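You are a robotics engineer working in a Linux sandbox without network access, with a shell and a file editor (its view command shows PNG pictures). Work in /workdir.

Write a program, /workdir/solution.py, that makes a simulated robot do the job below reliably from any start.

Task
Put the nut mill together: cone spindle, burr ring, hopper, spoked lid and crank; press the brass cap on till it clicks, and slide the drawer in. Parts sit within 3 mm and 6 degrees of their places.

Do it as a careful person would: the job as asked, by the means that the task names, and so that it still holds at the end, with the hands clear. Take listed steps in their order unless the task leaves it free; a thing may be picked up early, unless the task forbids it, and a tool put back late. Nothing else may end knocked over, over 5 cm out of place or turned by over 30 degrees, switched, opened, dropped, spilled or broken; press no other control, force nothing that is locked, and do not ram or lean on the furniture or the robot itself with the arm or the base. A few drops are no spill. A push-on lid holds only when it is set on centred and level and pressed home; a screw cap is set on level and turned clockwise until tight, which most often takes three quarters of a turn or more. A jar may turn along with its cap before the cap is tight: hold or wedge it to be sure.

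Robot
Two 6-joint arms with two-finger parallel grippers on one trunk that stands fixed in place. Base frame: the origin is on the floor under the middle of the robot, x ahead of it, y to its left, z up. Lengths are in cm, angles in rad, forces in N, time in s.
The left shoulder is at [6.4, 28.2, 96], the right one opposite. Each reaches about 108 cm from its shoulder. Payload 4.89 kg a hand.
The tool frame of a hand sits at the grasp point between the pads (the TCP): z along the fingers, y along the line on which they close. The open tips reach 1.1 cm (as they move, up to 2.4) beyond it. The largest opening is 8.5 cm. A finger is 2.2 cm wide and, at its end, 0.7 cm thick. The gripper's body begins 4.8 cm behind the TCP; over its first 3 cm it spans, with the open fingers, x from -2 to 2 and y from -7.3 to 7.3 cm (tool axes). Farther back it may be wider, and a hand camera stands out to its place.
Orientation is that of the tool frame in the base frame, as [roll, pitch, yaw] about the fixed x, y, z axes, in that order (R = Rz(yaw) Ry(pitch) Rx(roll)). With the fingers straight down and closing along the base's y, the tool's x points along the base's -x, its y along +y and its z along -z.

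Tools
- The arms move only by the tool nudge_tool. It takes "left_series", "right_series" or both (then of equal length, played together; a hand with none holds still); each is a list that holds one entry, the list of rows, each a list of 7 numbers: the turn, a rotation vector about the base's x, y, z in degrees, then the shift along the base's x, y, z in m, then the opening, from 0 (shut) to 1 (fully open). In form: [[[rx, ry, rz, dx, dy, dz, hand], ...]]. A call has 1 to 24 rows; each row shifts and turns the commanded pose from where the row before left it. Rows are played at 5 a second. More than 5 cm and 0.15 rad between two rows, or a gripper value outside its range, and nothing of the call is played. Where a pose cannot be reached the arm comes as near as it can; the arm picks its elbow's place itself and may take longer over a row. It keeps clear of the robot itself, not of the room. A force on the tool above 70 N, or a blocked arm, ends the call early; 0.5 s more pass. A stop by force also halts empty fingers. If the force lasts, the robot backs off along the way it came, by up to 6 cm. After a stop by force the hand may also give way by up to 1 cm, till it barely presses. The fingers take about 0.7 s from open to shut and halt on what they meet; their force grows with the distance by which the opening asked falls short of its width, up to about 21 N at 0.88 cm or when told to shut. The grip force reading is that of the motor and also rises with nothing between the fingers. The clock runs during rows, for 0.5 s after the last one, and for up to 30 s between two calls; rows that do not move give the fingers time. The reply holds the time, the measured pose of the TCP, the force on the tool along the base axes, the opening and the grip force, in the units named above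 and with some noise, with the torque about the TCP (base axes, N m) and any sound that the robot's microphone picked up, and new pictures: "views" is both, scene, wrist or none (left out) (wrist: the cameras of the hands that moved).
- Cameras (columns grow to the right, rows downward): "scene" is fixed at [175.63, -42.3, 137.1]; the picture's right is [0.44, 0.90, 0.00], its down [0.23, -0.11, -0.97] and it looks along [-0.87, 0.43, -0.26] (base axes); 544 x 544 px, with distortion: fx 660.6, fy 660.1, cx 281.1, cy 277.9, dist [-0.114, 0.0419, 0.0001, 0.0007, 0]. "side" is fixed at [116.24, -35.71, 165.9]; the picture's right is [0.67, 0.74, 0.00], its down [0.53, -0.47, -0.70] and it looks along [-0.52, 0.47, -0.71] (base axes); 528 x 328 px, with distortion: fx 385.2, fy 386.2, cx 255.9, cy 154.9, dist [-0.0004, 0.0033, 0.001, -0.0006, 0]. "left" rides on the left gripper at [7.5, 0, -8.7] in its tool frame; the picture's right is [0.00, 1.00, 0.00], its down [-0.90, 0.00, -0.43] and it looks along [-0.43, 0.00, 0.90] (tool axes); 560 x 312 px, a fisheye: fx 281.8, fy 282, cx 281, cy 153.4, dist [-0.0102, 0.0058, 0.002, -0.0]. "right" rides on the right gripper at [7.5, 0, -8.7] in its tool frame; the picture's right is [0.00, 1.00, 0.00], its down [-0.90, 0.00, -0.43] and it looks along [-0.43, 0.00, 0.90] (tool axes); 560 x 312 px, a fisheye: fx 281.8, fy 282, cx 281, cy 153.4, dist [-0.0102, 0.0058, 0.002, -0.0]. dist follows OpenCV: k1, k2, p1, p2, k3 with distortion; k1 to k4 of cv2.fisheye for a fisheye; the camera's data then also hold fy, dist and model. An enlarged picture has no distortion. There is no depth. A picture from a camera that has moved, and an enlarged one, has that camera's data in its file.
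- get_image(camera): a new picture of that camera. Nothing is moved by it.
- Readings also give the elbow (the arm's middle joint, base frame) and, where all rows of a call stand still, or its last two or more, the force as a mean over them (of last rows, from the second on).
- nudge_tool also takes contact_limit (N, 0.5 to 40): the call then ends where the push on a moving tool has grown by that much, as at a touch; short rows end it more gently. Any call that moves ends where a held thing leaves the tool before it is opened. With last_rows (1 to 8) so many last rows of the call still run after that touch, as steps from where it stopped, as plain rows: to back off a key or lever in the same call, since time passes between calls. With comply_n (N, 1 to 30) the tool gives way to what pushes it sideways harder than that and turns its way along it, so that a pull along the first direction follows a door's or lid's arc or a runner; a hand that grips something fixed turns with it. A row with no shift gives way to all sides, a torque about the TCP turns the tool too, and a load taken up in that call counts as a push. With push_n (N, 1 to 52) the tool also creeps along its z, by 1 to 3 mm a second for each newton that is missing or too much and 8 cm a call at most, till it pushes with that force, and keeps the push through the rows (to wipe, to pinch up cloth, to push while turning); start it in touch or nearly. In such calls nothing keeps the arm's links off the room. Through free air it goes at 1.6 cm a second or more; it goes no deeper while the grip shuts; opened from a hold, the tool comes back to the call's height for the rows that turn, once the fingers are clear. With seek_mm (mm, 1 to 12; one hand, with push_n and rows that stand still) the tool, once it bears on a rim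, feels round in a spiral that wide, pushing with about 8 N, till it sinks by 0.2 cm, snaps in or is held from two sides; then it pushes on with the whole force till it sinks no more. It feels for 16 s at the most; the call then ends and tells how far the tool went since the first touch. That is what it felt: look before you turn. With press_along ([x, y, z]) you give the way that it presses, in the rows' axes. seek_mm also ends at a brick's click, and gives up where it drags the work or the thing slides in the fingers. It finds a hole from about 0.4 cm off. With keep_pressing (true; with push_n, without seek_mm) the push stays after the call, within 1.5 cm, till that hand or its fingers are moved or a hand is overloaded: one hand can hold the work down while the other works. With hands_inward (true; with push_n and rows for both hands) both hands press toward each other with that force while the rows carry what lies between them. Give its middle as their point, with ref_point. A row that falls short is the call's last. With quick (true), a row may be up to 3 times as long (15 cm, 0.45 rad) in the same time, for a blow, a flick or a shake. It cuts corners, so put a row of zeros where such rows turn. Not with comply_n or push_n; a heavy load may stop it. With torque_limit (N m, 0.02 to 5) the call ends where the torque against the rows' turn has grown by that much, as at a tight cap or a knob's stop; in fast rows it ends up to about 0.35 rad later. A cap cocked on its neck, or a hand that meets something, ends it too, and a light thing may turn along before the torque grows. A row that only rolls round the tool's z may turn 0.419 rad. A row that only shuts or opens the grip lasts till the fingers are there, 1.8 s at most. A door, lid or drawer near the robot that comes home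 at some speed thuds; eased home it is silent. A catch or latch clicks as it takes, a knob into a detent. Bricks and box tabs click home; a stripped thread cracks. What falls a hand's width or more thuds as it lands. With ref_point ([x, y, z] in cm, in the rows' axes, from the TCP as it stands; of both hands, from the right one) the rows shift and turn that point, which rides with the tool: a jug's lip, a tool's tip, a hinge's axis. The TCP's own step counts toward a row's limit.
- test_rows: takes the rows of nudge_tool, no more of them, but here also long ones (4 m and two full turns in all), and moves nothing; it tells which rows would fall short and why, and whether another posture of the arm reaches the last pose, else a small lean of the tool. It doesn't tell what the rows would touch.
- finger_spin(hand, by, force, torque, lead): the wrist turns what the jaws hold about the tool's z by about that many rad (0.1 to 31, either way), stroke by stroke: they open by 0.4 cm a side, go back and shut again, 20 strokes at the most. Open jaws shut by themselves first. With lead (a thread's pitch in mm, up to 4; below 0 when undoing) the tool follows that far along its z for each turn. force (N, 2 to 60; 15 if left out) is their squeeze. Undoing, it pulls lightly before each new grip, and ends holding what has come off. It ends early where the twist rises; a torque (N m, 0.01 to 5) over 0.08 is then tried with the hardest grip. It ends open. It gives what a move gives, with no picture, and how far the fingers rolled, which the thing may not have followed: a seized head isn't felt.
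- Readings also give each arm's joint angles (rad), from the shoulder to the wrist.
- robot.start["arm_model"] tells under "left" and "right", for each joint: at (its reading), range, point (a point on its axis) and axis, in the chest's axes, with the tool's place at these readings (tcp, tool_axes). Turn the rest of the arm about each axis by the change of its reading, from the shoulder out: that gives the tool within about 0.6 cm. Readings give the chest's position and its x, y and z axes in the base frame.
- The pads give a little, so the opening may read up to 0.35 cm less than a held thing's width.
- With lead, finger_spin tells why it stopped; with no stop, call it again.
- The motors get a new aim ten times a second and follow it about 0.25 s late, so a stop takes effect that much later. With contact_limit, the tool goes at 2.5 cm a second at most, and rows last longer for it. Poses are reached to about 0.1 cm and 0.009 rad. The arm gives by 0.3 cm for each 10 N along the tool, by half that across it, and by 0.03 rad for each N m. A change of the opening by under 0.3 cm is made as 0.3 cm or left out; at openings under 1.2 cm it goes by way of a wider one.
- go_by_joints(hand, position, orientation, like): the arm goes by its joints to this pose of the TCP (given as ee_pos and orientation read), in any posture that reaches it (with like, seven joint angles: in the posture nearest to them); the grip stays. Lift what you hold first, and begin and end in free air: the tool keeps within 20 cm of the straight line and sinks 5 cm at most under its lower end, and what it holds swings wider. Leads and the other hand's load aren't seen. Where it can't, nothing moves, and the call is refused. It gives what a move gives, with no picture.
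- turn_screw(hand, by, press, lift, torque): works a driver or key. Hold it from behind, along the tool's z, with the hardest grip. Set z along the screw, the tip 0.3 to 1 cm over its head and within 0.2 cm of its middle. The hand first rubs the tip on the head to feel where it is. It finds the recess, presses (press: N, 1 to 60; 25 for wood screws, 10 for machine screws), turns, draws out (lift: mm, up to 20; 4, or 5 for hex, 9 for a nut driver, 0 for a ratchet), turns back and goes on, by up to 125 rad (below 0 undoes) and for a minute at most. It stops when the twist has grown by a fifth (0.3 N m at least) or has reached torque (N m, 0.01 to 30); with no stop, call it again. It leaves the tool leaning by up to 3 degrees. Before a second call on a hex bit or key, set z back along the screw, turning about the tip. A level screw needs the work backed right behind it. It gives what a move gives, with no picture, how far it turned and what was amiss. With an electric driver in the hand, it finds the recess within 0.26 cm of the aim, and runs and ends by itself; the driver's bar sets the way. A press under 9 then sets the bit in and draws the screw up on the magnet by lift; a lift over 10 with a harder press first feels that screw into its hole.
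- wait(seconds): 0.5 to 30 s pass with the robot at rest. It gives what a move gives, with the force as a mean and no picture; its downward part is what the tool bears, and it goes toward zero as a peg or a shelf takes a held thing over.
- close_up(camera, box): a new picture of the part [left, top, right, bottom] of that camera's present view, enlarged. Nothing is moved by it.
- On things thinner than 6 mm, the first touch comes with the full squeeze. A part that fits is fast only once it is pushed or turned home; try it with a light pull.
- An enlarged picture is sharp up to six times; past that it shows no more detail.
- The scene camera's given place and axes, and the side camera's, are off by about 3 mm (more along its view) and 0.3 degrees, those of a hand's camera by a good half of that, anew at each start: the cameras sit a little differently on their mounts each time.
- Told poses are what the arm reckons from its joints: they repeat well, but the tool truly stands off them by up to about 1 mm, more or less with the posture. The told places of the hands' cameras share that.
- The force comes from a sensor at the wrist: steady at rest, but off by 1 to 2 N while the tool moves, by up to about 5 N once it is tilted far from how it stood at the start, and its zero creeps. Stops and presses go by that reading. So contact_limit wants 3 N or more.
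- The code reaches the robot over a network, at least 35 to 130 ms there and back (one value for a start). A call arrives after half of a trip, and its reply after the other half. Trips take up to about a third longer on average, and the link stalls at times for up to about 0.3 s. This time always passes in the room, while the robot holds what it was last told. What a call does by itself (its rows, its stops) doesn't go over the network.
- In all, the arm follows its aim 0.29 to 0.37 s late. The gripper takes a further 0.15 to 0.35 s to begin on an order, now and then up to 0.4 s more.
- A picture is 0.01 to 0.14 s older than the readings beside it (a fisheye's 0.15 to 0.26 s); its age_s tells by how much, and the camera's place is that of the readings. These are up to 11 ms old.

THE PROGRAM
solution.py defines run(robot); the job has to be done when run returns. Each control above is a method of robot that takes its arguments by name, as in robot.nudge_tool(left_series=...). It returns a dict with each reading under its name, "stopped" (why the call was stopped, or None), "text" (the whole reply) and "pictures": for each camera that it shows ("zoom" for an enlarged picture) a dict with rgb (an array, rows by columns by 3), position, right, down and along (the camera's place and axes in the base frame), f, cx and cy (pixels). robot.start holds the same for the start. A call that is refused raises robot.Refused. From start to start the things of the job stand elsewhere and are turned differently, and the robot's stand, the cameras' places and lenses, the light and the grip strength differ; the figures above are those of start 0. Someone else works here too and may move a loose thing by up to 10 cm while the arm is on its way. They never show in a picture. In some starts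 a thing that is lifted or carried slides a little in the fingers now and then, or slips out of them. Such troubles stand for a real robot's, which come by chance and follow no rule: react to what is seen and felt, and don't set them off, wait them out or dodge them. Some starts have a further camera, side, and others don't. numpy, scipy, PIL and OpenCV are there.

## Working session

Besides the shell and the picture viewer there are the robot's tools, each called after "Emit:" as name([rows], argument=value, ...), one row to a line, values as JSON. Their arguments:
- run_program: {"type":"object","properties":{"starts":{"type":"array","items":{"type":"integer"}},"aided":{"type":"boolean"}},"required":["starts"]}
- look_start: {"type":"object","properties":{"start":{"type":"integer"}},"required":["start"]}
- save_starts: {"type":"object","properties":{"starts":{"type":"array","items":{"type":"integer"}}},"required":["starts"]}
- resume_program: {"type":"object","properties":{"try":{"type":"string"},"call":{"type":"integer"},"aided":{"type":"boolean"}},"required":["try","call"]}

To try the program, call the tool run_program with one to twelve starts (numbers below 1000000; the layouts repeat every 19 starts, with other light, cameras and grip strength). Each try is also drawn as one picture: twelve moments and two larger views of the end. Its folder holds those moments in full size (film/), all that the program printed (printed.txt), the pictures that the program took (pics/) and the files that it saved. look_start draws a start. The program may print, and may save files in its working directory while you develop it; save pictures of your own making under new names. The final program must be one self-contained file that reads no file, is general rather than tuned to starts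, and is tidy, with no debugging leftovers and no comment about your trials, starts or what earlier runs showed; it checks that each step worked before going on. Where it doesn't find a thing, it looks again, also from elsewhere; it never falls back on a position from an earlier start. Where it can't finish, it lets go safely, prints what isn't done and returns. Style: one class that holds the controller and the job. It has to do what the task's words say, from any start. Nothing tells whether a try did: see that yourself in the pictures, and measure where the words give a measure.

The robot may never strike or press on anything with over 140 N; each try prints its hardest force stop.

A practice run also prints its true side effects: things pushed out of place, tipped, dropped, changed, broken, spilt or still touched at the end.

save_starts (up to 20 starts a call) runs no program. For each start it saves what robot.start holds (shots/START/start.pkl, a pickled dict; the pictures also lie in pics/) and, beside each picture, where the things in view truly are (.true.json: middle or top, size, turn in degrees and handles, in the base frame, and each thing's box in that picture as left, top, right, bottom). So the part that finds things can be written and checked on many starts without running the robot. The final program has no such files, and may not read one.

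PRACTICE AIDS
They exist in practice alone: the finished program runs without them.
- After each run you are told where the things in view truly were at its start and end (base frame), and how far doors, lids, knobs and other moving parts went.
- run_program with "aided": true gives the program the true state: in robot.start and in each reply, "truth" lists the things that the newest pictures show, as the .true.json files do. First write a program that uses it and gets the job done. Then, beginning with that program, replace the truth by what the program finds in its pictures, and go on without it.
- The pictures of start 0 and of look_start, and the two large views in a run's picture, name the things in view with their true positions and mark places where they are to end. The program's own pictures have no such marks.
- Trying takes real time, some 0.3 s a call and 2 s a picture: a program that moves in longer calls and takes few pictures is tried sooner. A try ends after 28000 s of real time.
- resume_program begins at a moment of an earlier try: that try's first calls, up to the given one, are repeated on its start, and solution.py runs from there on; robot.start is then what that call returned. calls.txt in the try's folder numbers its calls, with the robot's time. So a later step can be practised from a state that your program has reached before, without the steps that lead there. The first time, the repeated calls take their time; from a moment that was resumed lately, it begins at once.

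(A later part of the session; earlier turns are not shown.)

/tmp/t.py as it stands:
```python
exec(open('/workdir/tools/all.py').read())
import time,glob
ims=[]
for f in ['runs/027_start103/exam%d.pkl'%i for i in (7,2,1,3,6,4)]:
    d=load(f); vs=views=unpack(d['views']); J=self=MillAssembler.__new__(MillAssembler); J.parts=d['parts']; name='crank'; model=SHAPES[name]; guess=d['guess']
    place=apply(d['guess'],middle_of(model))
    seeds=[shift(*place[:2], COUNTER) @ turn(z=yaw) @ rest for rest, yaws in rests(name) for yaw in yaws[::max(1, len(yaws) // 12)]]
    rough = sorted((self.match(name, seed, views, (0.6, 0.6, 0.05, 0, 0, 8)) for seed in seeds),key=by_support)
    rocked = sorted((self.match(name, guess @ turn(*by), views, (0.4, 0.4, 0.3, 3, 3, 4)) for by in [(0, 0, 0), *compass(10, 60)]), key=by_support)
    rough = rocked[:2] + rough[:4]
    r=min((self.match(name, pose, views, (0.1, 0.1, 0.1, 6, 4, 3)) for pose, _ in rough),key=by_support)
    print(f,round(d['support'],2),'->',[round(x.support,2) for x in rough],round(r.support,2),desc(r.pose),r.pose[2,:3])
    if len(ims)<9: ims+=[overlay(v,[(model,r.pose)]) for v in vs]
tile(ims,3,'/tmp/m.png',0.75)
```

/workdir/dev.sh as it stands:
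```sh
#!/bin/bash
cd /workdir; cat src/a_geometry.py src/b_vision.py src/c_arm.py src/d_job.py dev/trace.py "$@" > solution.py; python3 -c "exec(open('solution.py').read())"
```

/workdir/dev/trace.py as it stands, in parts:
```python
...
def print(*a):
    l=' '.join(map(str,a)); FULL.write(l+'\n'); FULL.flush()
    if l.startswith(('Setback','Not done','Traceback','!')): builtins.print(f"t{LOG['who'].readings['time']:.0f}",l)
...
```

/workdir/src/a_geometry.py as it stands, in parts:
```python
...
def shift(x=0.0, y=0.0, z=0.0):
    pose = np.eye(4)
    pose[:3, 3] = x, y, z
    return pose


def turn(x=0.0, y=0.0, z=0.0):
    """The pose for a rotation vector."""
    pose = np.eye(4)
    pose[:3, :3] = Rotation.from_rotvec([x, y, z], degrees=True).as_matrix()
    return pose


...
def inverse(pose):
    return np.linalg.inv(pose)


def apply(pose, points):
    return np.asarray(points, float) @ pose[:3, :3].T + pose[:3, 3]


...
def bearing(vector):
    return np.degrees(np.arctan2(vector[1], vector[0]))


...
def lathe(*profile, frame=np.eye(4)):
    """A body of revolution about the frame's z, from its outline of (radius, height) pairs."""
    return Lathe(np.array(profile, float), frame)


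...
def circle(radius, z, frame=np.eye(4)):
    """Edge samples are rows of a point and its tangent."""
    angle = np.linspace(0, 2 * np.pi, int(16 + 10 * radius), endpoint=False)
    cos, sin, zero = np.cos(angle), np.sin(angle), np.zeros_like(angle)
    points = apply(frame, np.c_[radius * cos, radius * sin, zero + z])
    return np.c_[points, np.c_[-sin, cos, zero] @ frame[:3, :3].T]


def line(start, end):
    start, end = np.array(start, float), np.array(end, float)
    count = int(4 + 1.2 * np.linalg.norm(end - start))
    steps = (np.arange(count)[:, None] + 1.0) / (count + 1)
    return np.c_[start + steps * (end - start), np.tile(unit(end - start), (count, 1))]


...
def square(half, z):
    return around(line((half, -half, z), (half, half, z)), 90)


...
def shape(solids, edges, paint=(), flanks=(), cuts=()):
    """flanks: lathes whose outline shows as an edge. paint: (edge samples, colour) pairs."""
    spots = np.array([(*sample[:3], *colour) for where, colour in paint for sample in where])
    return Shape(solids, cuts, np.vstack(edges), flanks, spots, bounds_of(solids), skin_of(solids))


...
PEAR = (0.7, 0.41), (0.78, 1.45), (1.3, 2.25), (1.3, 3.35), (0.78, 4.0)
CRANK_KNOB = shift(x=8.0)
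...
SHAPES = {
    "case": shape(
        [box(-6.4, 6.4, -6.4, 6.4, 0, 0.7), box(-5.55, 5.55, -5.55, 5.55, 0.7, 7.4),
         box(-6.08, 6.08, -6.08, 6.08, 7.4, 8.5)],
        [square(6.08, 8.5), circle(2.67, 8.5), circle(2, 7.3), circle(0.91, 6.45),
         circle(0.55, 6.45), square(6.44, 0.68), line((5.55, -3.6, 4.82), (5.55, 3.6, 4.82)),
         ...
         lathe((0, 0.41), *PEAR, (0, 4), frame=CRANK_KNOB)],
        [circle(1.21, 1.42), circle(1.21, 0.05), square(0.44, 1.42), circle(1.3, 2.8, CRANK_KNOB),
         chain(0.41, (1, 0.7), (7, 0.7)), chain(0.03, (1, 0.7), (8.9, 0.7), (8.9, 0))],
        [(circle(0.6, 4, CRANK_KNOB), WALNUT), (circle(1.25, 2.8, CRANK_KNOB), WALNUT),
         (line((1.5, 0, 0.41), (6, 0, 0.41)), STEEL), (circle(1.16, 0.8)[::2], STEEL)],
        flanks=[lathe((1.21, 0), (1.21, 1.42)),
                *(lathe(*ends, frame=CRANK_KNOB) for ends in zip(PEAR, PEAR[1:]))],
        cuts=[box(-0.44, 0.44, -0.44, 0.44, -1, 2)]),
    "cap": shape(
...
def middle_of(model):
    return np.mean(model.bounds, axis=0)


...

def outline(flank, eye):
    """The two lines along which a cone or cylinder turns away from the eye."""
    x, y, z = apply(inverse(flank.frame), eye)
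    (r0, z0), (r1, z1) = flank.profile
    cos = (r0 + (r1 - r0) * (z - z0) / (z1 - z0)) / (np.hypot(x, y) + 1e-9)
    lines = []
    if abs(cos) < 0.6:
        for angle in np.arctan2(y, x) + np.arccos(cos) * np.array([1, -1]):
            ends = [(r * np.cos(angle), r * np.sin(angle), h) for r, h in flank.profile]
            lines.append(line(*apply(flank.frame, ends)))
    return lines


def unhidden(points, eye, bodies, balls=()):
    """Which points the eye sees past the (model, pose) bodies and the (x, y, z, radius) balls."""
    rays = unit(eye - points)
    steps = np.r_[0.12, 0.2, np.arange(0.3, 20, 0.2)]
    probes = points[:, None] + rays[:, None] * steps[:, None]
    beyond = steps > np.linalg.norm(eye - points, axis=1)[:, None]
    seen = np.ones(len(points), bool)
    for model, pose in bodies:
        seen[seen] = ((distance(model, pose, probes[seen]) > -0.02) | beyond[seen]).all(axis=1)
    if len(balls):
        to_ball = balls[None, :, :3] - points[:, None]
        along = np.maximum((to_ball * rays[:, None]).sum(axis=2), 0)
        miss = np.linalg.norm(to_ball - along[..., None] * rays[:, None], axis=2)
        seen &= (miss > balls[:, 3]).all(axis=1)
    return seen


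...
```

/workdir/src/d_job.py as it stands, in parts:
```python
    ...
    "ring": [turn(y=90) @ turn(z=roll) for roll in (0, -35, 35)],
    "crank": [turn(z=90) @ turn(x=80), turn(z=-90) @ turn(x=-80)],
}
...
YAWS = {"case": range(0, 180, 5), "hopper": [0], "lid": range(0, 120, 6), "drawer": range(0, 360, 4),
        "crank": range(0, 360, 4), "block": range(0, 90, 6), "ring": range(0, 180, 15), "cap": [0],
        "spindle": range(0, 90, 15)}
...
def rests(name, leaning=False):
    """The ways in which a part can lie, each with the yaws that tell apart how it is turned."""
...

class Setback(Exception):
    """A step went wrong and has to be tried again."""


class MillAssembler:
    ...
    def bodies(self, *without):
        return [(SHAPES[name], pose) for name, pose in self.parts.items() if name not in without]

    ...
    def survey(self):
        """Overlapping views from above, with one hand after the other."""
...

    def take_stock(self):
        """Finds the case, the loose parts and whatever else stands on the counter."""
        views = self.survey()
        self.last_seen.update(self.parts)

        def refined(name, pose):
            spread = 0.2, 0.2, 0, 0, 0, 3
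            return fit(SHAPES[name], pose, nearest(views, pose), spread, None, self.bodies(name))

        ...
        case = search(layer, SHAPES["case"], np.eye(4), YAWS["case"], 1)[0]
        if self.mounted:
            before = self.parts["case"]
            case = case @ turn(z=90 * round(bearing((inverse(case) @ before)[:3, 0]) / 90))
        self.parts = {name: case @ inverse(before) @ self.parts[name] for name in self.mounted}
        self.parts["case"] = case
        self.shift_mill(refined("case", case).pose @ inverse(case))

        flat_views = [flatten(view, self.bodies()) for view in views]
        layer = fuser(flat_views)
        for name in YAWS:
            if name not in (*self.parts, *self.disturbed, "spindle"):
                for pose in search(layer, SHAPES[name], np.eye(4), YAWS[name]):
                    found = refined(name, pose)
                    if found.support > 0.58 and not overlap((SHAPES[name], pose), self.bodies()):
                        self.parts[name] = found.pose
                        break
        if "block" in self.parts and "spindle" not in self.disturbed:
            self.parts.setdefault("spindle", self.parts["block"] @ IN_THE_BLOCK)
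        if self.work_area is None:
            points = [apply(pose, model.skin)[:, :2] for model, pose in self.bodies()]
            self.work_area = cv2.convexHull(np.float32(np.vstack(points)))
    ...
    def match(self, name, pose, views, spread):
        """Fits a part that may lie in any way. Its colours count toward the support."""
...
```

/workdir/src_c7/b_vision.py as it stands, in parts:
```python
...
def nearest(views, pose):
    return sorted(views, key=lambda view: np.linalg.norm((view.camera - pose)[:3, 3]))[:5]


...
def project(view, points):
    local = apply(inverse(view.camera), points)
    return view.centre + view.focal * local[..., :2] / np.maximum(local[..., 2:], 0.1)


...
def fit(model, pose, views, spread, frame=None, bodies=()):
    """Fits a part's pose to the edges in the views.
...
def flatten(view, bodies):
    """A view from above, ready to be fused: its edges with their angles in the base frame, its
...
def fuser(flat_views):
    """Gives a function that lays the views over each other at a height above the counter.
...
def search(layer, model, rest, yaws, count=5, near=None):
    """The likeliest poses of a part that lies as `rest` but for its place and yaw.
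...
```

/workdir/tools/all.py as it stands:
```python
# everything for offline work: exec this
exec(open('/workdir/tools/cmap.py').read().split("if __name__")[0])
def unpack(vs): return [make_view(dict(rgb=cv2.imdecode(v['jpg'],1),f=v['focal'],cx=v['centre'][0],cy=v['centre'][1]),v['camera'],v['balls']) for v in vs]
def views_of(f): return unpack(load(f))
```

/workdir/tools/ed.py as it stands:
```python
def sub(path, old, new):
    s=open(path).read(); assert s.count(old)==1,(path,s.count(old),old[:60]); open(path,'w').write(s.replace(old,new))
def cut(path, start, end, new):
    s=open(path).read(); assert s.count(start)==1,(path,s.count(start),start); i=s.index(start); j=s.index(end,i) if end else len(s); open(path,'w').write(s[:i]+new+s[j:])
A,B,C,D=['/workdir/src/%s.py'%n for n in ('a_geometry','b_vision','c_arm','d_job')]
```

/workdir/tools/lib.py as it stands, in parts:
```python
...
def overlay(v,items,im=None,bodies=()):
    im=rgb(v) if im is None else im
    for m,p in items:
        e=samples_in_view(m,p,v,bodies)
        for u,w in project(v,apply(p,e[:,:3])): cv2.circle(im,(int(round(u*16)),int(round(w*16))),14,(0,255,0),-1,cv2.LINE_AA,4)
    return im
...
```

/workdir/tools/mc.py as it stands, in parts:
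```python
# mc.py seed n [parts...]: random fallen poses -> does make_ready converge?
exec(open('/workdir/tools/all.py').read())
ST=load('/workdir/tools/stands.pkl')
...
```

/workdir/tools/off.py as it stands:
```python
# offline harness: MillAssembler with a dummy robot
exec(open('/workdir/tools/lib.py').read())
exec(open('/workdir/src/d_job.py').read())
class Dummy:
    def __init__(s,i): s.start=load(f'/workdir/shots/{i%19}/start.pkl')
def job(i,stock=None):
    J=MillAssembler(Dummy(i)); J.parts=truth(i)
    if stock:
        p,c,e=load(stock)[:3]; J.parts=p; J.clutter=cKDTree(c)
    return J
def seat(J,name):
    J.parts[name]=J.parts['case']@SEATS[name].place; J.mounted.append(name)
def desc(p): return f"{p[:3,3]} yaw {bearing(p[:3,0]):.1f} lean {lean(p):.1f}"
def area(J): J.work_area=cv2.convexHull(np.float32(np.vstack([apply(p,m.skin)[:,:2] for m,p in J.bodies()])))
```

View /tmp/m.png

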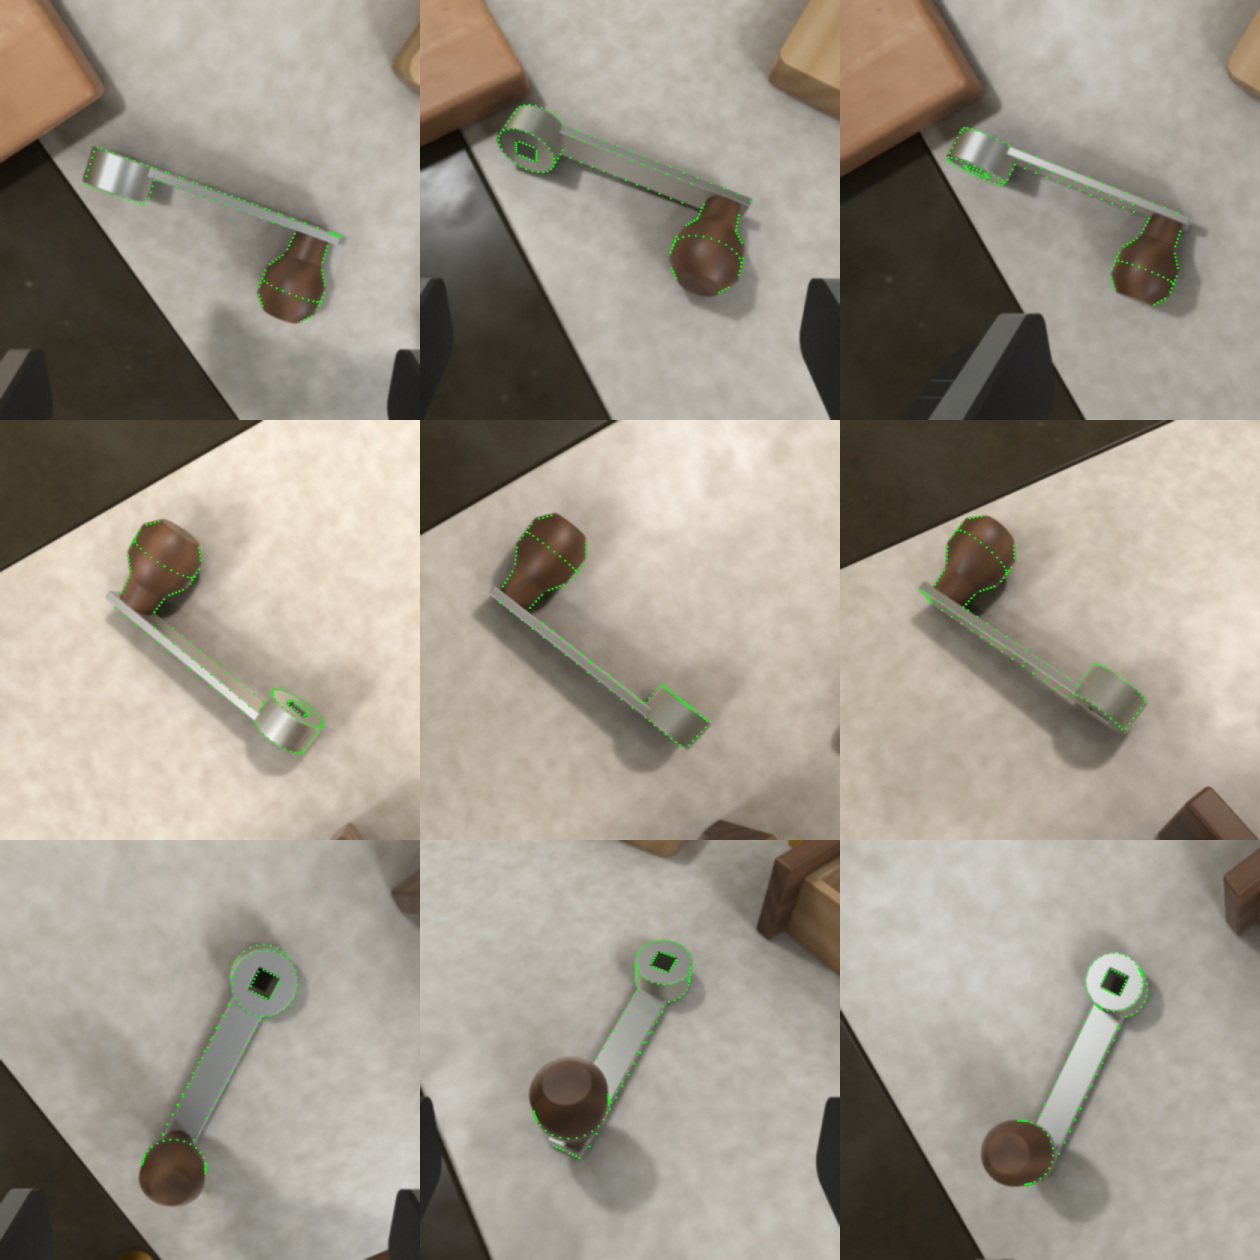

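```bash
cd /workdir && python3 - <<'E'
exec(open('tools/ed.py').read())
cut(A,'def outline(flank, eye):','def unhidden(','''def outline(flank, eye):
    """The lines and arcs along which a lathe turns away from the eye."""
    x, y, z = apply(inverse(flank.frame), eye)
    edges, limits = [], []
    for (r0, z0), (r1, z1) in zip(flank.profile, flank.profile[1:]):
        limits.append((r0 + (r1 - r0) * (z - z0) / (z1 - z0)) / (np.hypot(x, y) + 1e-9))
        if abs(limits[-1]) < 0.6:
            for angle in np.arctan2(y, x) + np.arccos(limits[-1]) * np.array([1, -1]):
                ends = [(r * np.cos(angle), r * np.sin(angle), h) for r, h in ((r0, z0), (r1, z1))]
                edges.append(line(*apply(flank.frame, ends)))
    for (r, h), below, above in zip(flank.profile[1:], limits, limits[1:]):
        facing = circle(r, h)[:, :2] @ (x, y) / (r * np.hypot(x, y) + 1e-9)
        edges.append(circle(r, h, flank.frame)[(above < facing) & (facing < below)])
    return edges


''')
sub(A,'''square(0.44, 1.42), circle(1.3, 2.8, CRANK_KNOB),
''','''square(0.44, 1.42),
''')
sub(A,'''        flanks=[lathe((1.21, 0), (1.21, 1.42)),
                *(lathe(*ends, frame=CRANK_KNOB) for ends in zip(PEAR, PEAR[1:]))],
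''','''        flanks=[lathe((1.21, 0), (1.21, 1.42)), lathe(*PEAR, (0, 4.01), frame=CRANK_KNOB)],
''')
sub(D,'''[turn(z=90) @ turn(x=80), turn(z=-90) @ turn(x=-80)],''','''[turn(z=90 * side) @ turn(y=3) @ turn(x=75 * side) for side in (1, -1)],''')
cut(D,'    def take_stock(self):','        flat_views = [flatten(view, self.bodies())','''    def find_case(self, views):
        """Forgets the loose parts and finds the case. What is mounted on it goes along."""
        model, before = SHAPES["case"], self.parts.get("case")
        layer = fuser([flatten(view, []) for view in views])
        leads, load = search(layer, model, np.eye(4), YAWS["case"], 3, before), {}
        if self.mounted:
            load = {name: inverse(before) @ self.parts[name] for name in self.mounted}
            leads = [before] + [pose @ turn(z=90 * round(bearing((inverse(pose) @ before)[:3, 0]) / 90))
                                for pose in leads]
        case, support = min((from_afar("case", pose, views, [(SHAPES[n], pose @ load[n]) for n in load])
                             for pose in leads), key=by_support)
        if support < 0.5:
            raise Setback("the case is not to be seen")
        self.parts = {"case": case, **{name: case @ load[name] for name in load}}

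    def take_stock(self):
        """Finds the case, the loose parts and whatever else stands on the counter."""
        views = self.survey()
        self.last_seen.update(self.parts)
        self.find_case(views)
''')
sub(D,'found = refined(name, pose)','found = from_afar(name, pose, views, self.bodies())')
sub(D,'''class Setback(Exception):''','''def from_afar(name, pose, views, others):
    """Fits a part that stands upright on the counter to the nearest of the views."""
    return fit(SHAPES[name], pose, nearest(views, pose), (0.2, 0.2, 0, 0, 0, 3), None, others)


class Setback(Exception):''')
E
timeout 550 python3 -u /tmp/t.py
python3 - <<'E'
import glob,re
rows=[]
for f in sorted(glob.glob('/workdir/runs/0[12]*/log.txt')):
    L=open(f).read().split('\n')
    for i,l in enumerate(L):
        m=re.match(r'PLAN crank t\d+ (\w+) head (-?\d+)->(-?\d+) tilt (-?\d+)',l)
        if m:
            y=re.search(r'crank sup \S+ .*? yaw (\S+)',L[i+1])
            if y:
                slip=any('SLIP crank' in x for x in L[i+1:i+9])
                rows.append((round((int(m[2])-float(y[1]))%360/15)*15%360,int(m[4]),slip,f[14:26]))
from collections import Counter
print(sorted(Counter((r[0],r[2]) for r in rows).items()))
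E
```

```text
runs/027_start103/exam7.pkl 0.41 -> [0.32, 0.31, 0.75, 0.75, 0.32, 0.31] 0.77 [84.07 29.93 91.25] yaw -141.8 lean 75.3 [-0.07  0.96  0.25]
runs/027_start103/exam2.pkl 0.79 -> [0.84, 0.84, 0.84, 0.83, 0.32, 0.32] 0.84 [69.08 21.12 91.07] yaw 111.0 lean 74.8 [-0.05  0.96  0.26]
runs/027_start103/exam1.pkl 0.82 -> [0.76, 0.75, 0.75, 0.75, 0.37, 0.35] 0.76 [69.4  21.71 89.94] yaw 123.8 lean 0.5 [-0.01  0.    1.  ]
runs/027_start103/exam3.pkl 0.83 -> [0.81, 0.81, 0.81, 0.81, 0.34, 0.34] 0.81 [74.21 28.77 90.  ] yaw 179.9 lean 0.4 [-0.01 -0.    1.  ]
runs/027_start103/exam6.pkl 0.55 -> [0.32, 0.29, 0.38, 0.38, 0.27, 0.27] 0.37 [84.21 30.05 91.1 ] yaw 46.5 lean 74.1 [-0.05 -0.96  0.27]
runs/027_start103/exam4.pkl 0.37 -> [0.28, 0.27, 0.26, 0.25, 0.21, 0.2] 0.3 [85.31 39.56 90.18] yaw 86.8 lean 72.8 [-0.12  0.95  0.3 ]
[((45, False), 5), ((90, False), 6), ((90, True), 1), ((105, False), 3), ((120, False), 3), ((135, False), 1), ((150, False), 1), ((150, True), 1), ((165, False), 2), ((180, False), 9), ((180, True), 1), ((210, False), 1), ((225, False), 3), ((270, False), 4), ((300, True), 1), ((315, False), 1)]
```

View /tmp/m.png

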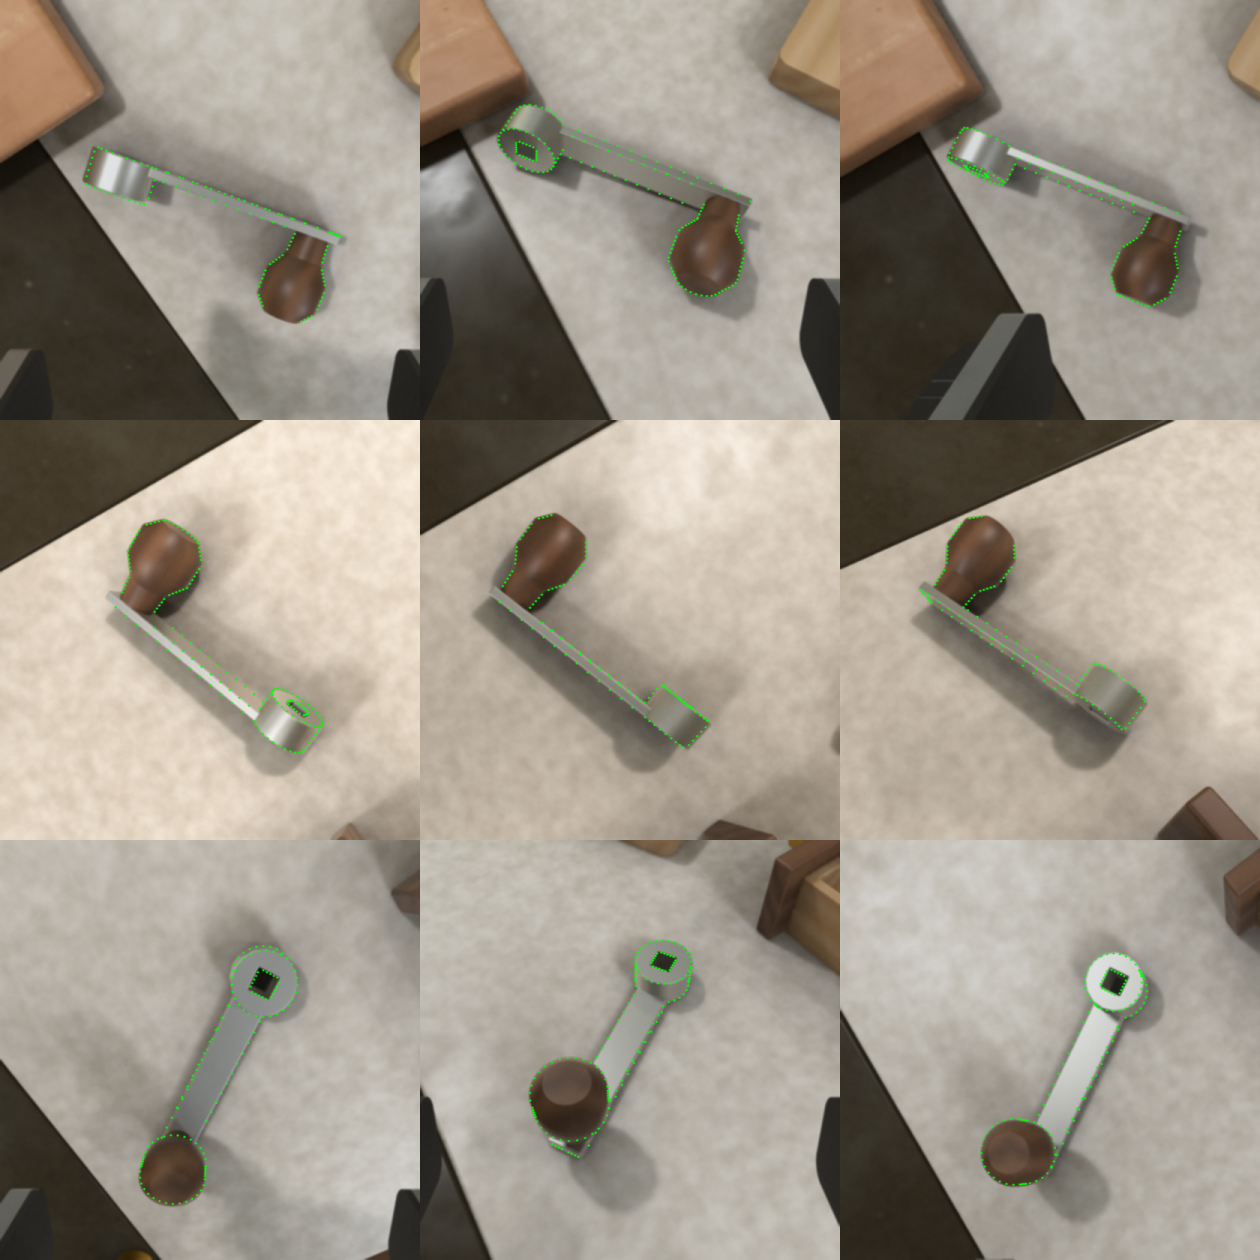

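```bash
cd /workdir && cat tools/restock.py tools/cmap.py | head -60; ls runs/02[1-7]*/survey*.pkl | wc -l; du -sh runs; df -h /workdir | tail -1
```

```text
# restock.py out survey.pkl... : rerun take_stock on saved surveys (nothing mounted)
exec(open('/workdir/tools/cmap.py').read().split("if __name__")[0])
def views_of(f): return [make_view(dict(rgb=cv2.imdecode(v['jpg'],1),f=v['focal'],cx=v['centre'][0],cy=v['centre'][1]),v['camera'],v['balls']) for v in load(f)]
if __name__=='__main__' and len(sys.argv)>2:
    ims=[]
    for f in sys.argv[2:]:
        J=job(0); J.parts={}; vs=views_of(f); J.survey=lambda:vs; J.take_stock()
        pickle.dump((J.parts,J.clutter.data,{}),open(f.replace('survey','restock'),'wb'))
        ims.append(cmap(J.parts,J.clutter.data,f))
    if len(ims)%2: ims.append(ims[0]*0)
    cv2.imwrite(sys.argv[1],np.vstack([np.hstack(ims[i:i+2]) for i in range(0,len(ims),2)]))
# cmap.py out stock.pkl... : top-view map of parts and clutter (x up, y left)
exec(open('/workdir/tools/off.py').read())
JET=cv2.applyColorMap(np.arange(256,dtype=np.uint8)[None],cv2.COLORMAP_JET)[0]
def cmap(parts,pts,title=''):
    S=6; im=np.full((int(80*S),int(116*S),3),255,np.uint8)
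    uv=lambda p:(int((67-p[1])*S),int((115-p[0])*S))
    for x in range(40,115,10): cv2.line(im,uv((x,67)),uv((x,-49)),(230,230,230)); cv2.putText(im,str(x),uv((x,67)),0,.4,(0,0,0))
    for y in range(-40,67,10): cv2.line(im,uv((35,y)),uv((115,y)),(230,230,230)); cv2.putText(im,str(y),uv((36,y)),0,.4,(0,0,0))
    for p in pts[np.argsort(pts[:,2])]:
        c=JET[int(min(255,(p[2]-90)*20))]; cv2.circle(im,uv(p),2,tuple(map(int,c)),-1)
    for n,T in parts.items():
        for p in apply(T,SHAPES[n].edges[:,:3]): cv2.circle(im,uv(p),1,(0,0,0),-1)
        cv2.putText(im,n,uv(T[:3,3]),0,.4,(200,0,200))
    cv2.putText(im,title,(60,14),0,.5,(0,0,255)); return im
if __name__=='__main__' and len(sys.argv)>2:
    ims=[cmap(*load(f)[:2],f) for f in sys.argv[2:]]
    if len(ims)%2: ims.append(ims[0]*0)
    cv2.imwrite(sys.argv[1],np.vstack([np.hstack(ims[i:i+2]) for i in range(0,len(ims),2)]))
118
6.8G	runs
/dev/vda        252G  8.3G   73G  11% /
```

```bash
cd /workdir && cat > tools/resurvey.py <<'E'
# resurvey.py rundirs : replay take_stock (no close looks) on each saved survey; supports and error against the saved stock
exec(open('/workdir/tools/all.py').read())
import glob,os
_fa=from_afar
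def from_afar(name,pose,views,others):
    r=_fa(name,pose,views,others); SUP.setdefault(name,[]).append(round(r.support,2)); return r
for d in sys.argv[1:]:
    prev=None
    for n in range(1,9):
        f=f'{d}/survey{n}.pkl'
        if not os.path.exists(f) or not os.path.exists(f.replace('survey','stock')): break
        st=load(f.replace('survey','stock')); J=job(0); J.parts={}; SUP={}
        if n>1:
            J.mounted=list(st[3]); J.work_area=st[4]
            ref=st[0] if 'case' in st[0] else prev
            if d.endswith('103') and n==3: ref=prev
            J.parts={k:shift(.2,.2,0)@ref[k] for k in ['case']+J.mounted}
        vs=views_of(f); J.survey=lambda:vs; J.find_lost=lambda *a:None
        try: J.take_stock()
        except Setback as e: print(e)
        err={k:round(float(np.linalg.norm((J.parts[k]-st[0][k])[:3,3])),2) if k in J.parts else None for k in st[0]}
        print(f[5:],len(J.mounted),'case',SUP.get('case'),'crank',SUP.get('crank'),{k:v for k,v in err.items() if v is None or v>.3}); prev=st[0]
E
(timeout 570 python3 -u tools/resurvey.py runs/027_start103 runs/027_start106 runs/027_start108 runs/027_start104 > /tmp/o1 2>&1 &  timeout 570 python3 -u tools/resurvey.py runs/023_* > /tmp/o2 2>&1; wait); cat /tmp/o1 /tmp/o2
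```

```text
027_start103/survey1.pkl 0 case [0.85, 0.32, 0.23] crank [0.8] {}
027_start103/survey2.pkl 4 case [0.87, 0.88, 0.37, 0.54] crank [0.81] {}
027_start103/survey3.pkl 4 case [0.9, 0.91, 0.38, 0.6] crank [0.3, 0.33, 0.42, 0.31, 0.36] {'spindle': 52.48, 'ring': 52.52, 'hopper': 52.51, 'lid': 52.53, 'case': 52.52, 'crank': None}
027_start103/survey4.pkl 4 case [0.88, 0.89, 0.36, 0.53] crank [0.33, 0.32, 0.38, 0.3, 0.45] {}
027_start106/survey1.pkl 0 case [0.93, 0.28, 0.32] crank [0.81] {}
027_start106/survey2.pkl 3 case [0.94, 0.94, 0.4, 0.33] crank [0.82] {}
027_start108/survey1.pkl 0 case [0.87, 0.3, 0.29] crank [0.88] {}
027_start108/survey2.pkl 2 case [0.86, 0.88, 0.3, 0.41] crank [0.88] {}
027_start104/survey1.pkl 0 case [0.92, 0.28, 0.36] crank [0.91] {}
023_start22/survey1.pkl 0 case [0.82, 0.29, 0.36] crank [0.79] {}
023_start32/survey1.pkl 0 case [0.89, 0.3, 0.33] crank [0.82] {}
023_start33/survey1.pkl 0 case [0.86, 0.34, 0.22] crank [0.84] {}
023_start34/survey1.pkl 0 case [0.85, 0.3, 0.25] crank [0.73] {}
023_start36/survey1.pkl 0 case [0.89, 0.32, 0.36] crank [0.84] {}
023_start37/survey1.pkl 0 case [0.85, 0.29, 0.33] crank [0.8] {}
023_start37/survey2.pkl 6 case [0.78, 0.8, 0.32, 0.49] crank None {}
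```

```bash
cd /workdir && cat > /tmp/t.py <<'E'
exec(open('/workdir/tools/all.py').read())
for n in (3,4):
    st=load(f'runs/027_start103/stock4.pkl'); J=job(0); J.mounted=list(st[3]); J.work_area=st[4]; J.parts=dict(st[0]); J.parts.pop('crank',None)
    vs=views_of(f'runs/027_start103/survey{n}.pkl'); J.survey=lambda:vs
    J.last_seen['crank']=shift(76.66,29.5,93.8)@turn(z=180) if n==4 else shift(69.3,22,93)@turn(z=124)
    def fl(name,views,layer):
        L=sorted([J.match(name,p,nearest(views,p),(0.2,0.2,0.1,3,3,3)) for p in J.leads(name,layer)],key=by_support)
        for p,s in L[:4]: print(n,round(s,2),desc(p))
    J.find_lost=fl; J.take_stock()
E
timeout 500 python3 -u /tmp/t.py; for s in 106 108; do grep -B3 -A12 "Setback" runs/027_start$s/log.txt | grep -v "^   far" | cut -c1-150; done
```

```text
3 0.58 [67.61 20.87 90.98] yaw 100.9 lean 76.6
3 0.56 [62.42  6.47 91.54] yaw 7.2 lean 84.3
3 0.47 [69.68 20.85 90.12] yaw 104.5 lean 4.2
3 0.41 [67.17 15.5  90.59] yaw -159.3 lean 74.8
4 0.79 [84.01 29.94 91.06] yaw -141.5 lean 74.5
4 0.53 [83.66 30.51 89.96] yaw -152.3 lean 4.0
4 0.43 [84.77 37.81 91.13] yaw -78.5 lean 81.5
4 0.41 [84.19 30.48 90.14] yaw 70.1 lean 3.8
   fit036 lid sup 0.91 [ 55.18 -22.66  89.91] yaw 109.8 lean 0.0 d [-0.03 -0.03 -0.09] r [-0.    0.    0.04]
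   fit037 lid sup 0.10 [ 55.15 -22.7   89.91] yaw 109.9 lean 0.0 d [-0.03 -0.03  0.01] r [0.   0.   0.08]
   fit038 lid sup 0.16 [ 54.68 -23.23  89.85] yaw 107.2 lean 0.0 d [-0.5  -0.57 -0.06] r [ 0.   -0.   -2.54]
Setback: the lid is not where it was.
EXAM 1 lid guess [ 63.61 -22.23  90.07] yaw 112.6 lean 0.3 -> 0.89 [ 63.45 -22.28  89.91] yaw -7.6 lean 0.2
STOCK cpu 74.9 t 456.3 {'left': array([0.14, 0.09, 0.05]), 'right': array([-0.09, -0.04,  0.19])}
   fit027 hopper sup 0.97 [ 61.32 -11.73  90.02] yaw 0.0 lean 0.0 d [-0.09 -0.04  0.02] r [ 0. -0. -0.]
   fit028 hopper sup 0.14 [ 61.28 -11.68  90.02] yaw 0.0 lean 0.0 d [-0.04  0.05 -0.  ] r [-0.  0. -0.]
   fit029 hopper sup 0.15 [ 61.27 -11.66  90.03] yaw 0.0 lean 0.0 d [-0.05  0.07  0.01] r [-0.  0. -0.]
Setback: the hopper is not where it was.
```

```bash
cd /workdir && cat > /tmp/t.py <<'E'
exec(open('/workdir/tools/all.py').read())
st=load(f'runs/027_start103/stock4.pkl'); J=job(0); J.mounted=list(st[3]); J.work_area=st[4]; J.parts=dict(st[0]); J.parts.pop('crank',None)
vs=views_of(f'runs/027_start103/survey3.pkl'); J.survey=lambda:vs
true=load('runs/027_start103/exam2.pkl')['out']; model=SHAPES['crank']
def fl(name,views,layer):
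    global ims
    print('true',J.match(name,true,nearest(views,true),(0.2,0.2,0.1,3,3,3)).support,apply(true,middle_of(model)))
    for way in rests(name):
        for p in search(layer,model,*way,2,true): print(desc(p),apply(p,middle_of(model)),round(J.match(name,p,nearest(views,p),(0.2,0.2,0.1,3,3,3)).support,2))
    ims=[]
    for v in nearest(views,true)[:4]:
        im=overlay(v,[(model,true)]); c=project(v,apply(true,middle_of(model))).astype(int); im=cv2.copyMakeBorder(im,100,100,100,100,0)[c[1]:c[1]+200,c[0]:c[0]+200]
        if im.shape[:2]==(200,200): ims.append(cv2.resize(im,(400,400)))
J.find_lost=fl; J.take_stock(); cv2.imwrite('/tmp/m.png',np.hstack(ims))
E
timeout 500 python3 -u /tmp/t.py
```

```text
true 0.7389799426037644 [69.37 25.49 91.49]
[69.78 20.88 90.  ] yaw 104.0 lean 0.0 [68.8 24.8 92. ] 0.47
[59.63 34.14 90.  ] yaw -148.0 lean 0.0 [56.2 32.  92. ] 0.3
[67.76 20.82 91.17] yaw 102.0 lean 75.0 [68.8  25.2  91.47] 0.58
[61.22 14.64 91.17] yaw 12.0 lean 75.0 [65.6  13.6  91.47] 0.0
[62.36  6.45 91.15] yaw 6.0 lean 75.0 [66.2   8.8  91.46] 0.56
[75.47 34.49 91.15] yaw -162.0 lean 75.0 [72.2  31.4  91.46] 0.4
```

View /tmp/m.png

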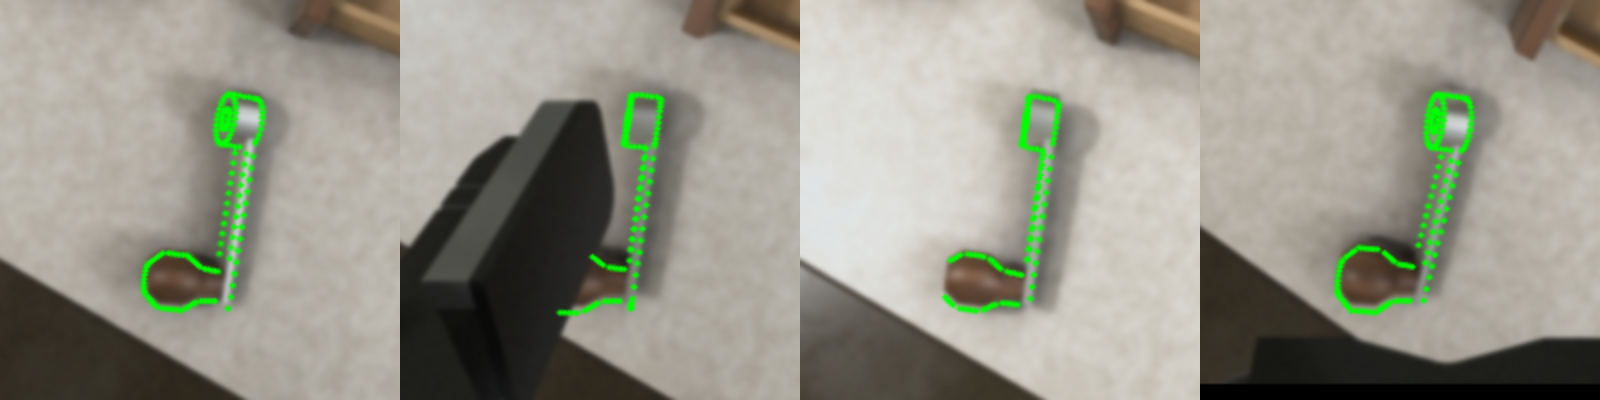

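```bash
cd /workdir && ls -la runs | grep 027; for s in 100 101 102 105 107 109; do ls runs/027_start$s 2>/dev/null | head -5; done; free -m; ./dev.sh; rm -f log.txt
```

```text
drwxr-xr-x  4 agent agent 4096 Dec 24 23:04 027_start100
drwxr-xr-x  4 agent agent 4096 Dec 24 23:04 027_start101
drwxr-xr-x  4 agent agent 4096 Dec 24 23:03 027_start102
drwxr-xr-x  4 agent agent 4096 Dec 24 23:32 027_start103
drwxr-xr-x  4 agent agent 4096 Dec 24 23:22 027_start104
drwxr-xr-x  4 agent agent 4096 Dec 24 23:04 027_start105
drwxr-xr-x  4 agent agent 4096 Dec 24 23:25 027_start106
drwxr-xr-x  4 agent agent 4096 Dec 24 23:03 027_start107
drwxr-xr-x  4 agent agent 4096 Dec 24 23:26 027_start108
drwxr-xr-x  4 agent agent 4096 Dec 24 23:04 027_start109
fit001.pkl
fit002.pkl
fit003.pkl
fit004.pkl
fit005.pkl
fit001.pkl
fit002.pkl
fit003.pkl
fit004.pkl
fit005.pkl
fit001.pkl
fit002.pkl
fit003.pkl
fit004.pkl
fit005.pkl
fit001.pkl
fit002.pkl
fit003.pkl
fit004.pkl
fit005.pkl
fit001.pkl
fit002.pkl
fit003.pkl
fit004.pkl
fit005.pkl
fit001.pkl
fit002.pkl
fit003.pkl
fit004.pkl
fit005.pkl
               total        used        free      shared  buff/cache   available
Mem:            3984         350        3375          13         494        3634
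Swap:              0           0           0
```

Emit:
run_program(starts=[103,100,110,111,112,113])

```text
start 103: the program ran to its end; ended at 682 s after 341 calls; force stops 0; side effects: none; picture: runs/028_start103/film.png
truly, at the start (base frame, cm): nut mill case middle [75.7, -3.6, 94.2], turned 93.0 degrees; cone spindle middle [80.5, 15.8, 97.1], turned -61.0 degrees; burr ring middle [61.8, -1.5, 91.2], turned 138.0 degrees; hopper middle [77.8, -21.8, 92.7], turned -17.0 degrees; spoked lid middle [64.1, -18.4, 91.3], turned 170.0 degrees; crank middle [67.1, 25.3, 92.0], turned 124.0 degrees; mill drawer middle [66.2, 11.2, 92.2], turned 97.0 degrees; brass cap middle [59.7, 34.4, 90.9], turned -179.0 degrees
truly, at the end (base frame, cm): nut mill case middle [73.1, -3.5, 94.2], turned -166.0 degrees; cone spindle middle [73.0, -3.5, 101.7], turned -73.0 degrees; burr ring middle [73.1, -3.5, 98.5], turned -166.0 degrees; hopper middle [73.1, -3.4, 101.2], turned -21.0 degrees; spoked lid middle [73.1, -3.5, 104.6], turned 169.0 degrees; crank middle [69.0, -4.8, 107.8], turned -163.0 degrees; mill drawer middle [72.4, -1.0, 93.2], turned -166.0 degrees; brass cap middle [73.0, -3.5, 108.3], turned -177.0 degrees
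truly, parts that move: kitchen scale tare button slides from 0 (shut) to 2 (open) mm: -0 at the start, -0 to -0 on the way, -0 at the end
t229 Setback: the hand met something.

start 100: the program ran to its end; ended at 559 s after 273 calls; force stops 0; side effects: none; picture: runs/028_start100/film.png
truly, at the start (base frame, cm): nut mill case middle [69.3, 6.2, 94.2], turned -98.0 degrees; cone spindle middle [75.8, 24.8, 97.1], turned -116.0 degrees; burr ring middle [55.6, -4.4, 91.2], turned -62.0 degrees; hopper middle [74.0, -8.4, 92.7], turned -94.0 degrees; spoked lid middle [59.1, -18.2, 91.3], turned -79.0 degrees; crank middle [64.0, 37.6, 92.0], turned -125.0 degrees; mill drawer middle [61.7, 24.8, 92.2], turned 103.0 degrees; brass cap middle [59.0, 9.2, 90.9], turned -111.0 degrees
truly, at the end (base frame, cm): nut mill case middle [69.3, 6.2, 94.2], turned -98.0 degrees; cone spindle middle [69.3, 6.1, 101.7], turned -99.0 degrees; burr ring middle [69.3, 6.2, 98.5], turned -98.0 degrees; hopper middle [69.3, 6.1, 101.2], turned -101.0 degrees; spoked lid middle [69.3, 6.2, 104.6], turned -88.0 degrees; crank middle [68.6, 2.0, 107.8], turned -99.0 degrees; mill drawer middle [66.8, 6.6, 93.2], turned -98.0 degrees; brass cap middle [69.2, 6.1, 108.3], turned -105.0 degrees
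truly, parts that move: hanging ring turns from -80 (shut) to 80 (open) degrees: -0 at the start, -0 to -0 on the way, -0 at the end; kitchen scale tare button slides from 0 (shut) to 2 (open) mm: -0 at the start, -0 to -0 on the way, -0 at the end

start 110: the program ran to its end; ended at 570 s after 283 calls; force stops 0; side effects: none; picture: runs/028_start110/film.png
truly, at the start (base frame, cm): nut mill case middle [64.7, -2.8, 94.2], turned 164.0 degrees; cone spindle middle [75.9, 15.2, 97.1], turned -97.0 degrees; burr ring middle [52.5, -30.4, 91.2], turned 103.0 degrees; hopper middle [73.3, -17.8, 92.7], turned -91.0 degrees; spoked lid middle [63.7, -31.2, 91.3], turned -18.0 degrees; crank middle [60.4, 10.2, 92.0], turned -16.0 degrees; mill drawer middle [63.0, 29.9, 92.2], turned 63.0 degrees; brass cap middle [60.5, 18.2, 90.9], turned 169.0 degrees
truly, at the end (base frame, cm): nut mill case middle [64.6, -2.8, 94.2], turned -177.0 degrees; cone spindle middle [64.6, -2.8, 101.7], turned -88.0 degrees; burr ring middle [64.5, -2.8, 98.5], turned -177.0 degrees; hopper middle [64.5, -2.8, 101.2], turned -87.0 degrees; spoked lid middle [64.6, -2.8, 104.6], turned -12.0 degrees; crank middle [68.8, -2.6, 107.8], turned 2.0 degrees; mill drawer middle [64.5, -0.3, 93.2], turned -177.0 degrees; brass cap middle [64.7, -2.8, 108.3], turned 171.0 degrees
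truly, parts that move: hanging ring turns from -80 (shut) to 80 (open) degrees: -0 at the start, -0 to -0 on the way, -0 at the end; kitchen scale tare button slides from 0 (shut) to 2 (open) mm: -0 at the start, -0 to -0 on the way, -0 at the end

start 111: the program ran to its end; ended at 691 s after 335 calls; force stops 0; side effects: none; picture: runs/028_start111/film.png
truly, at the start (base frame, cm): nut mill case middle [87.7, 17.7, 94.2], turned -86.0 degrees; cone spindle middle [93.7, 33.4, 97.1], turned -111.0 degrees; burr ring middle [72.0, 10.5, 91.2], turned 97.0 degrees; hopper middle [89.1, 2.0, 92.7], turned -93.0 degrees; spoked lid middle [75.4, -9.6, 91.3], turned -157.0 degrees; crank middle [73.5, 52.0, 92.0], turned -124.0 degrees; mill drawer middle [78.4, 37.4, 92.2], turned -72.0 degrees; brass cap middle [72.6, 20.7, 90.9], turned 49.0 degrees
truly, at the end (base frame, cm): nut mill case middle [87.7, 17.7, 94.2], turned -86.0 degrees; cone spindle middle [87.7, 17.6, 101.7], turned -89.0 degrees; burr ring middle [87.8, 17.7, 98.5], turned 94.0 degrees; hopper middle [87.7, 17.7, 101.2], turned -72.0 degrees; spoked lid middle [87.7, 17.7, 104.6], turned -147.0 degrees; crank middle [87.8, 13.4, 107.8], turned -89.0 degrees; mill drawer middle [85.2, 17.6, 93.2], turned -86.0 degrees; brass cap middle [87.7, 17.6, 108.3], turned 48.0 degrees
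truly, parts that move: kitchen scale tare button slides from 0 (shut) to 2 (open) mm: -0 at the start, -0 to -0 on the way, -0 at the end
t237 Setback: the hopper is not where it was.

start 112: the program ran to its end; ended at 695 s after 350 calls; force stops 0; side effects: none; picture: runs/028_start112/film.png
truly, at the start (base frame, cm): nut mill case middle [77.9, 17.6, 94.2], turned 170.0 degrees; cone spindle middle [83.4, 31.5, 97.1], turned -86.0 degrees; burr ring middle [80.0, -10.5, 91.2], turned 169.0 degrees; hopper middle [74.5, 2.0, 92.7], turned -91.0 degrees; spoked lid middle [60.6, -6.6, 91.3], turned -46.0 degrees; crank middle [77.1, 44.5, 92.0], turned 152.0 degrees; mill drawer middle [62.2, 27.0, 92.2], turned 176.0 degrees; brass cap middle [64.9, 45.1, 90.9], turned -56.0 degrees; spindle block middle [83.4, 31.5, 90.9], turned -86.0 degrees
truly, at the end (base frame, cm): nut mill case middle [75.5, 17.7, 94.2], turned -170.0 degrees; cone spindle middle [75.5, 17.7, 101.7], turned -82.0 degrees; burr ring middle [75.5, 17.7, 98.5], turned -171.0 degrees; hopper middle [75.6, 17.7, 101.2], turned -97.0 degrees; spoked lid middle [75.6, 17.7, 104.6], turned -47.0 degrees; crank middle [71.4, 17.1, 107.8], turned -172.0 degrees; mill drawer middle [75.1, 20.2, 93.2], turned -170.0 degrees; brass cap middle [75.5, 17.7, 108.3], turned -63.0 degrees
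truly, parts that move: kitchen scale tare button slides from 0 (shut) to 2 (open) mm: -0 at the start, -0 to -0 on the way, -0 at the end
t488 !SLIP drawer at [69.47 35.32 93.26] yaw 99.6 lean 0.3 case [75.54 17.6 ] heard 
t488 Setback: the drawer slipped out of the fingers.

start 113: the program ran to its end; ended at 683 s after 336 calls; force stops 0; side effects: none; picture: runs/028_start113/film.png
truly, at the start (base frame, cm): nut mill case middle [68.3, -3.3, 94.2], turned -68.0 degrees; cone spindle middle [68.0, 17.3, 97.1], turned -73.0 degrees; burr ring middle [53.7, -6.3, 91.2], turned -29.0 degrees; hopper middle [72.2, -26.2, 92.7], turned -148.0 degrees; spoked lid middle [57.1, -27.4, 91.3], turned 28.0 degrees; crank middle [63.2, 26.9, 92.0], turned -7.0 degrees; mill drawer middle [55.3, 14.9, 92.2], turned -17.0 degrees; brass cap middle [78.7, 10.8, 90.9], turned -95.0 degrees; spindle block middle [68.0, 17.3, 90.9], turned -73.0 degrees
truly, at the end (base frame, cm): nut mill case middle [68.3, -3.3, 94.2], turned -68.0 degrees; cone spindle middle [68.3, -3.3, 101.7], turned -69.0 degrees; burr ring middle [68.3, -3.3, 98.5], turned -68.0 degrees; hopper middle [68.3, -3.4, 101.2], turned -140.0 degrees; spoked lid middle [68.2, -3.3, 104.6], turned 16.0 degrees; crank middle [72.2, -1.8, 107.8], turned 21.0 degrees; mill drawer middle [65.9, -4.2, 93.2], turned -68.0 degrees; brass cap middle [68.3, -3.3, 108.3], turned -104.0 degrees
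truly, parts that move: hanging ring turns from -80 (shut) to 80 (open) degrees: -0 at the start, -0 to -0 on the way, -0 at the end; kitchen scale tare button slides from 0 (shut) to 2 (open) mm: -0 at the start, -0 to -0 on the way, -0 at the end
t180 Setback: the ring is not where it was.
```

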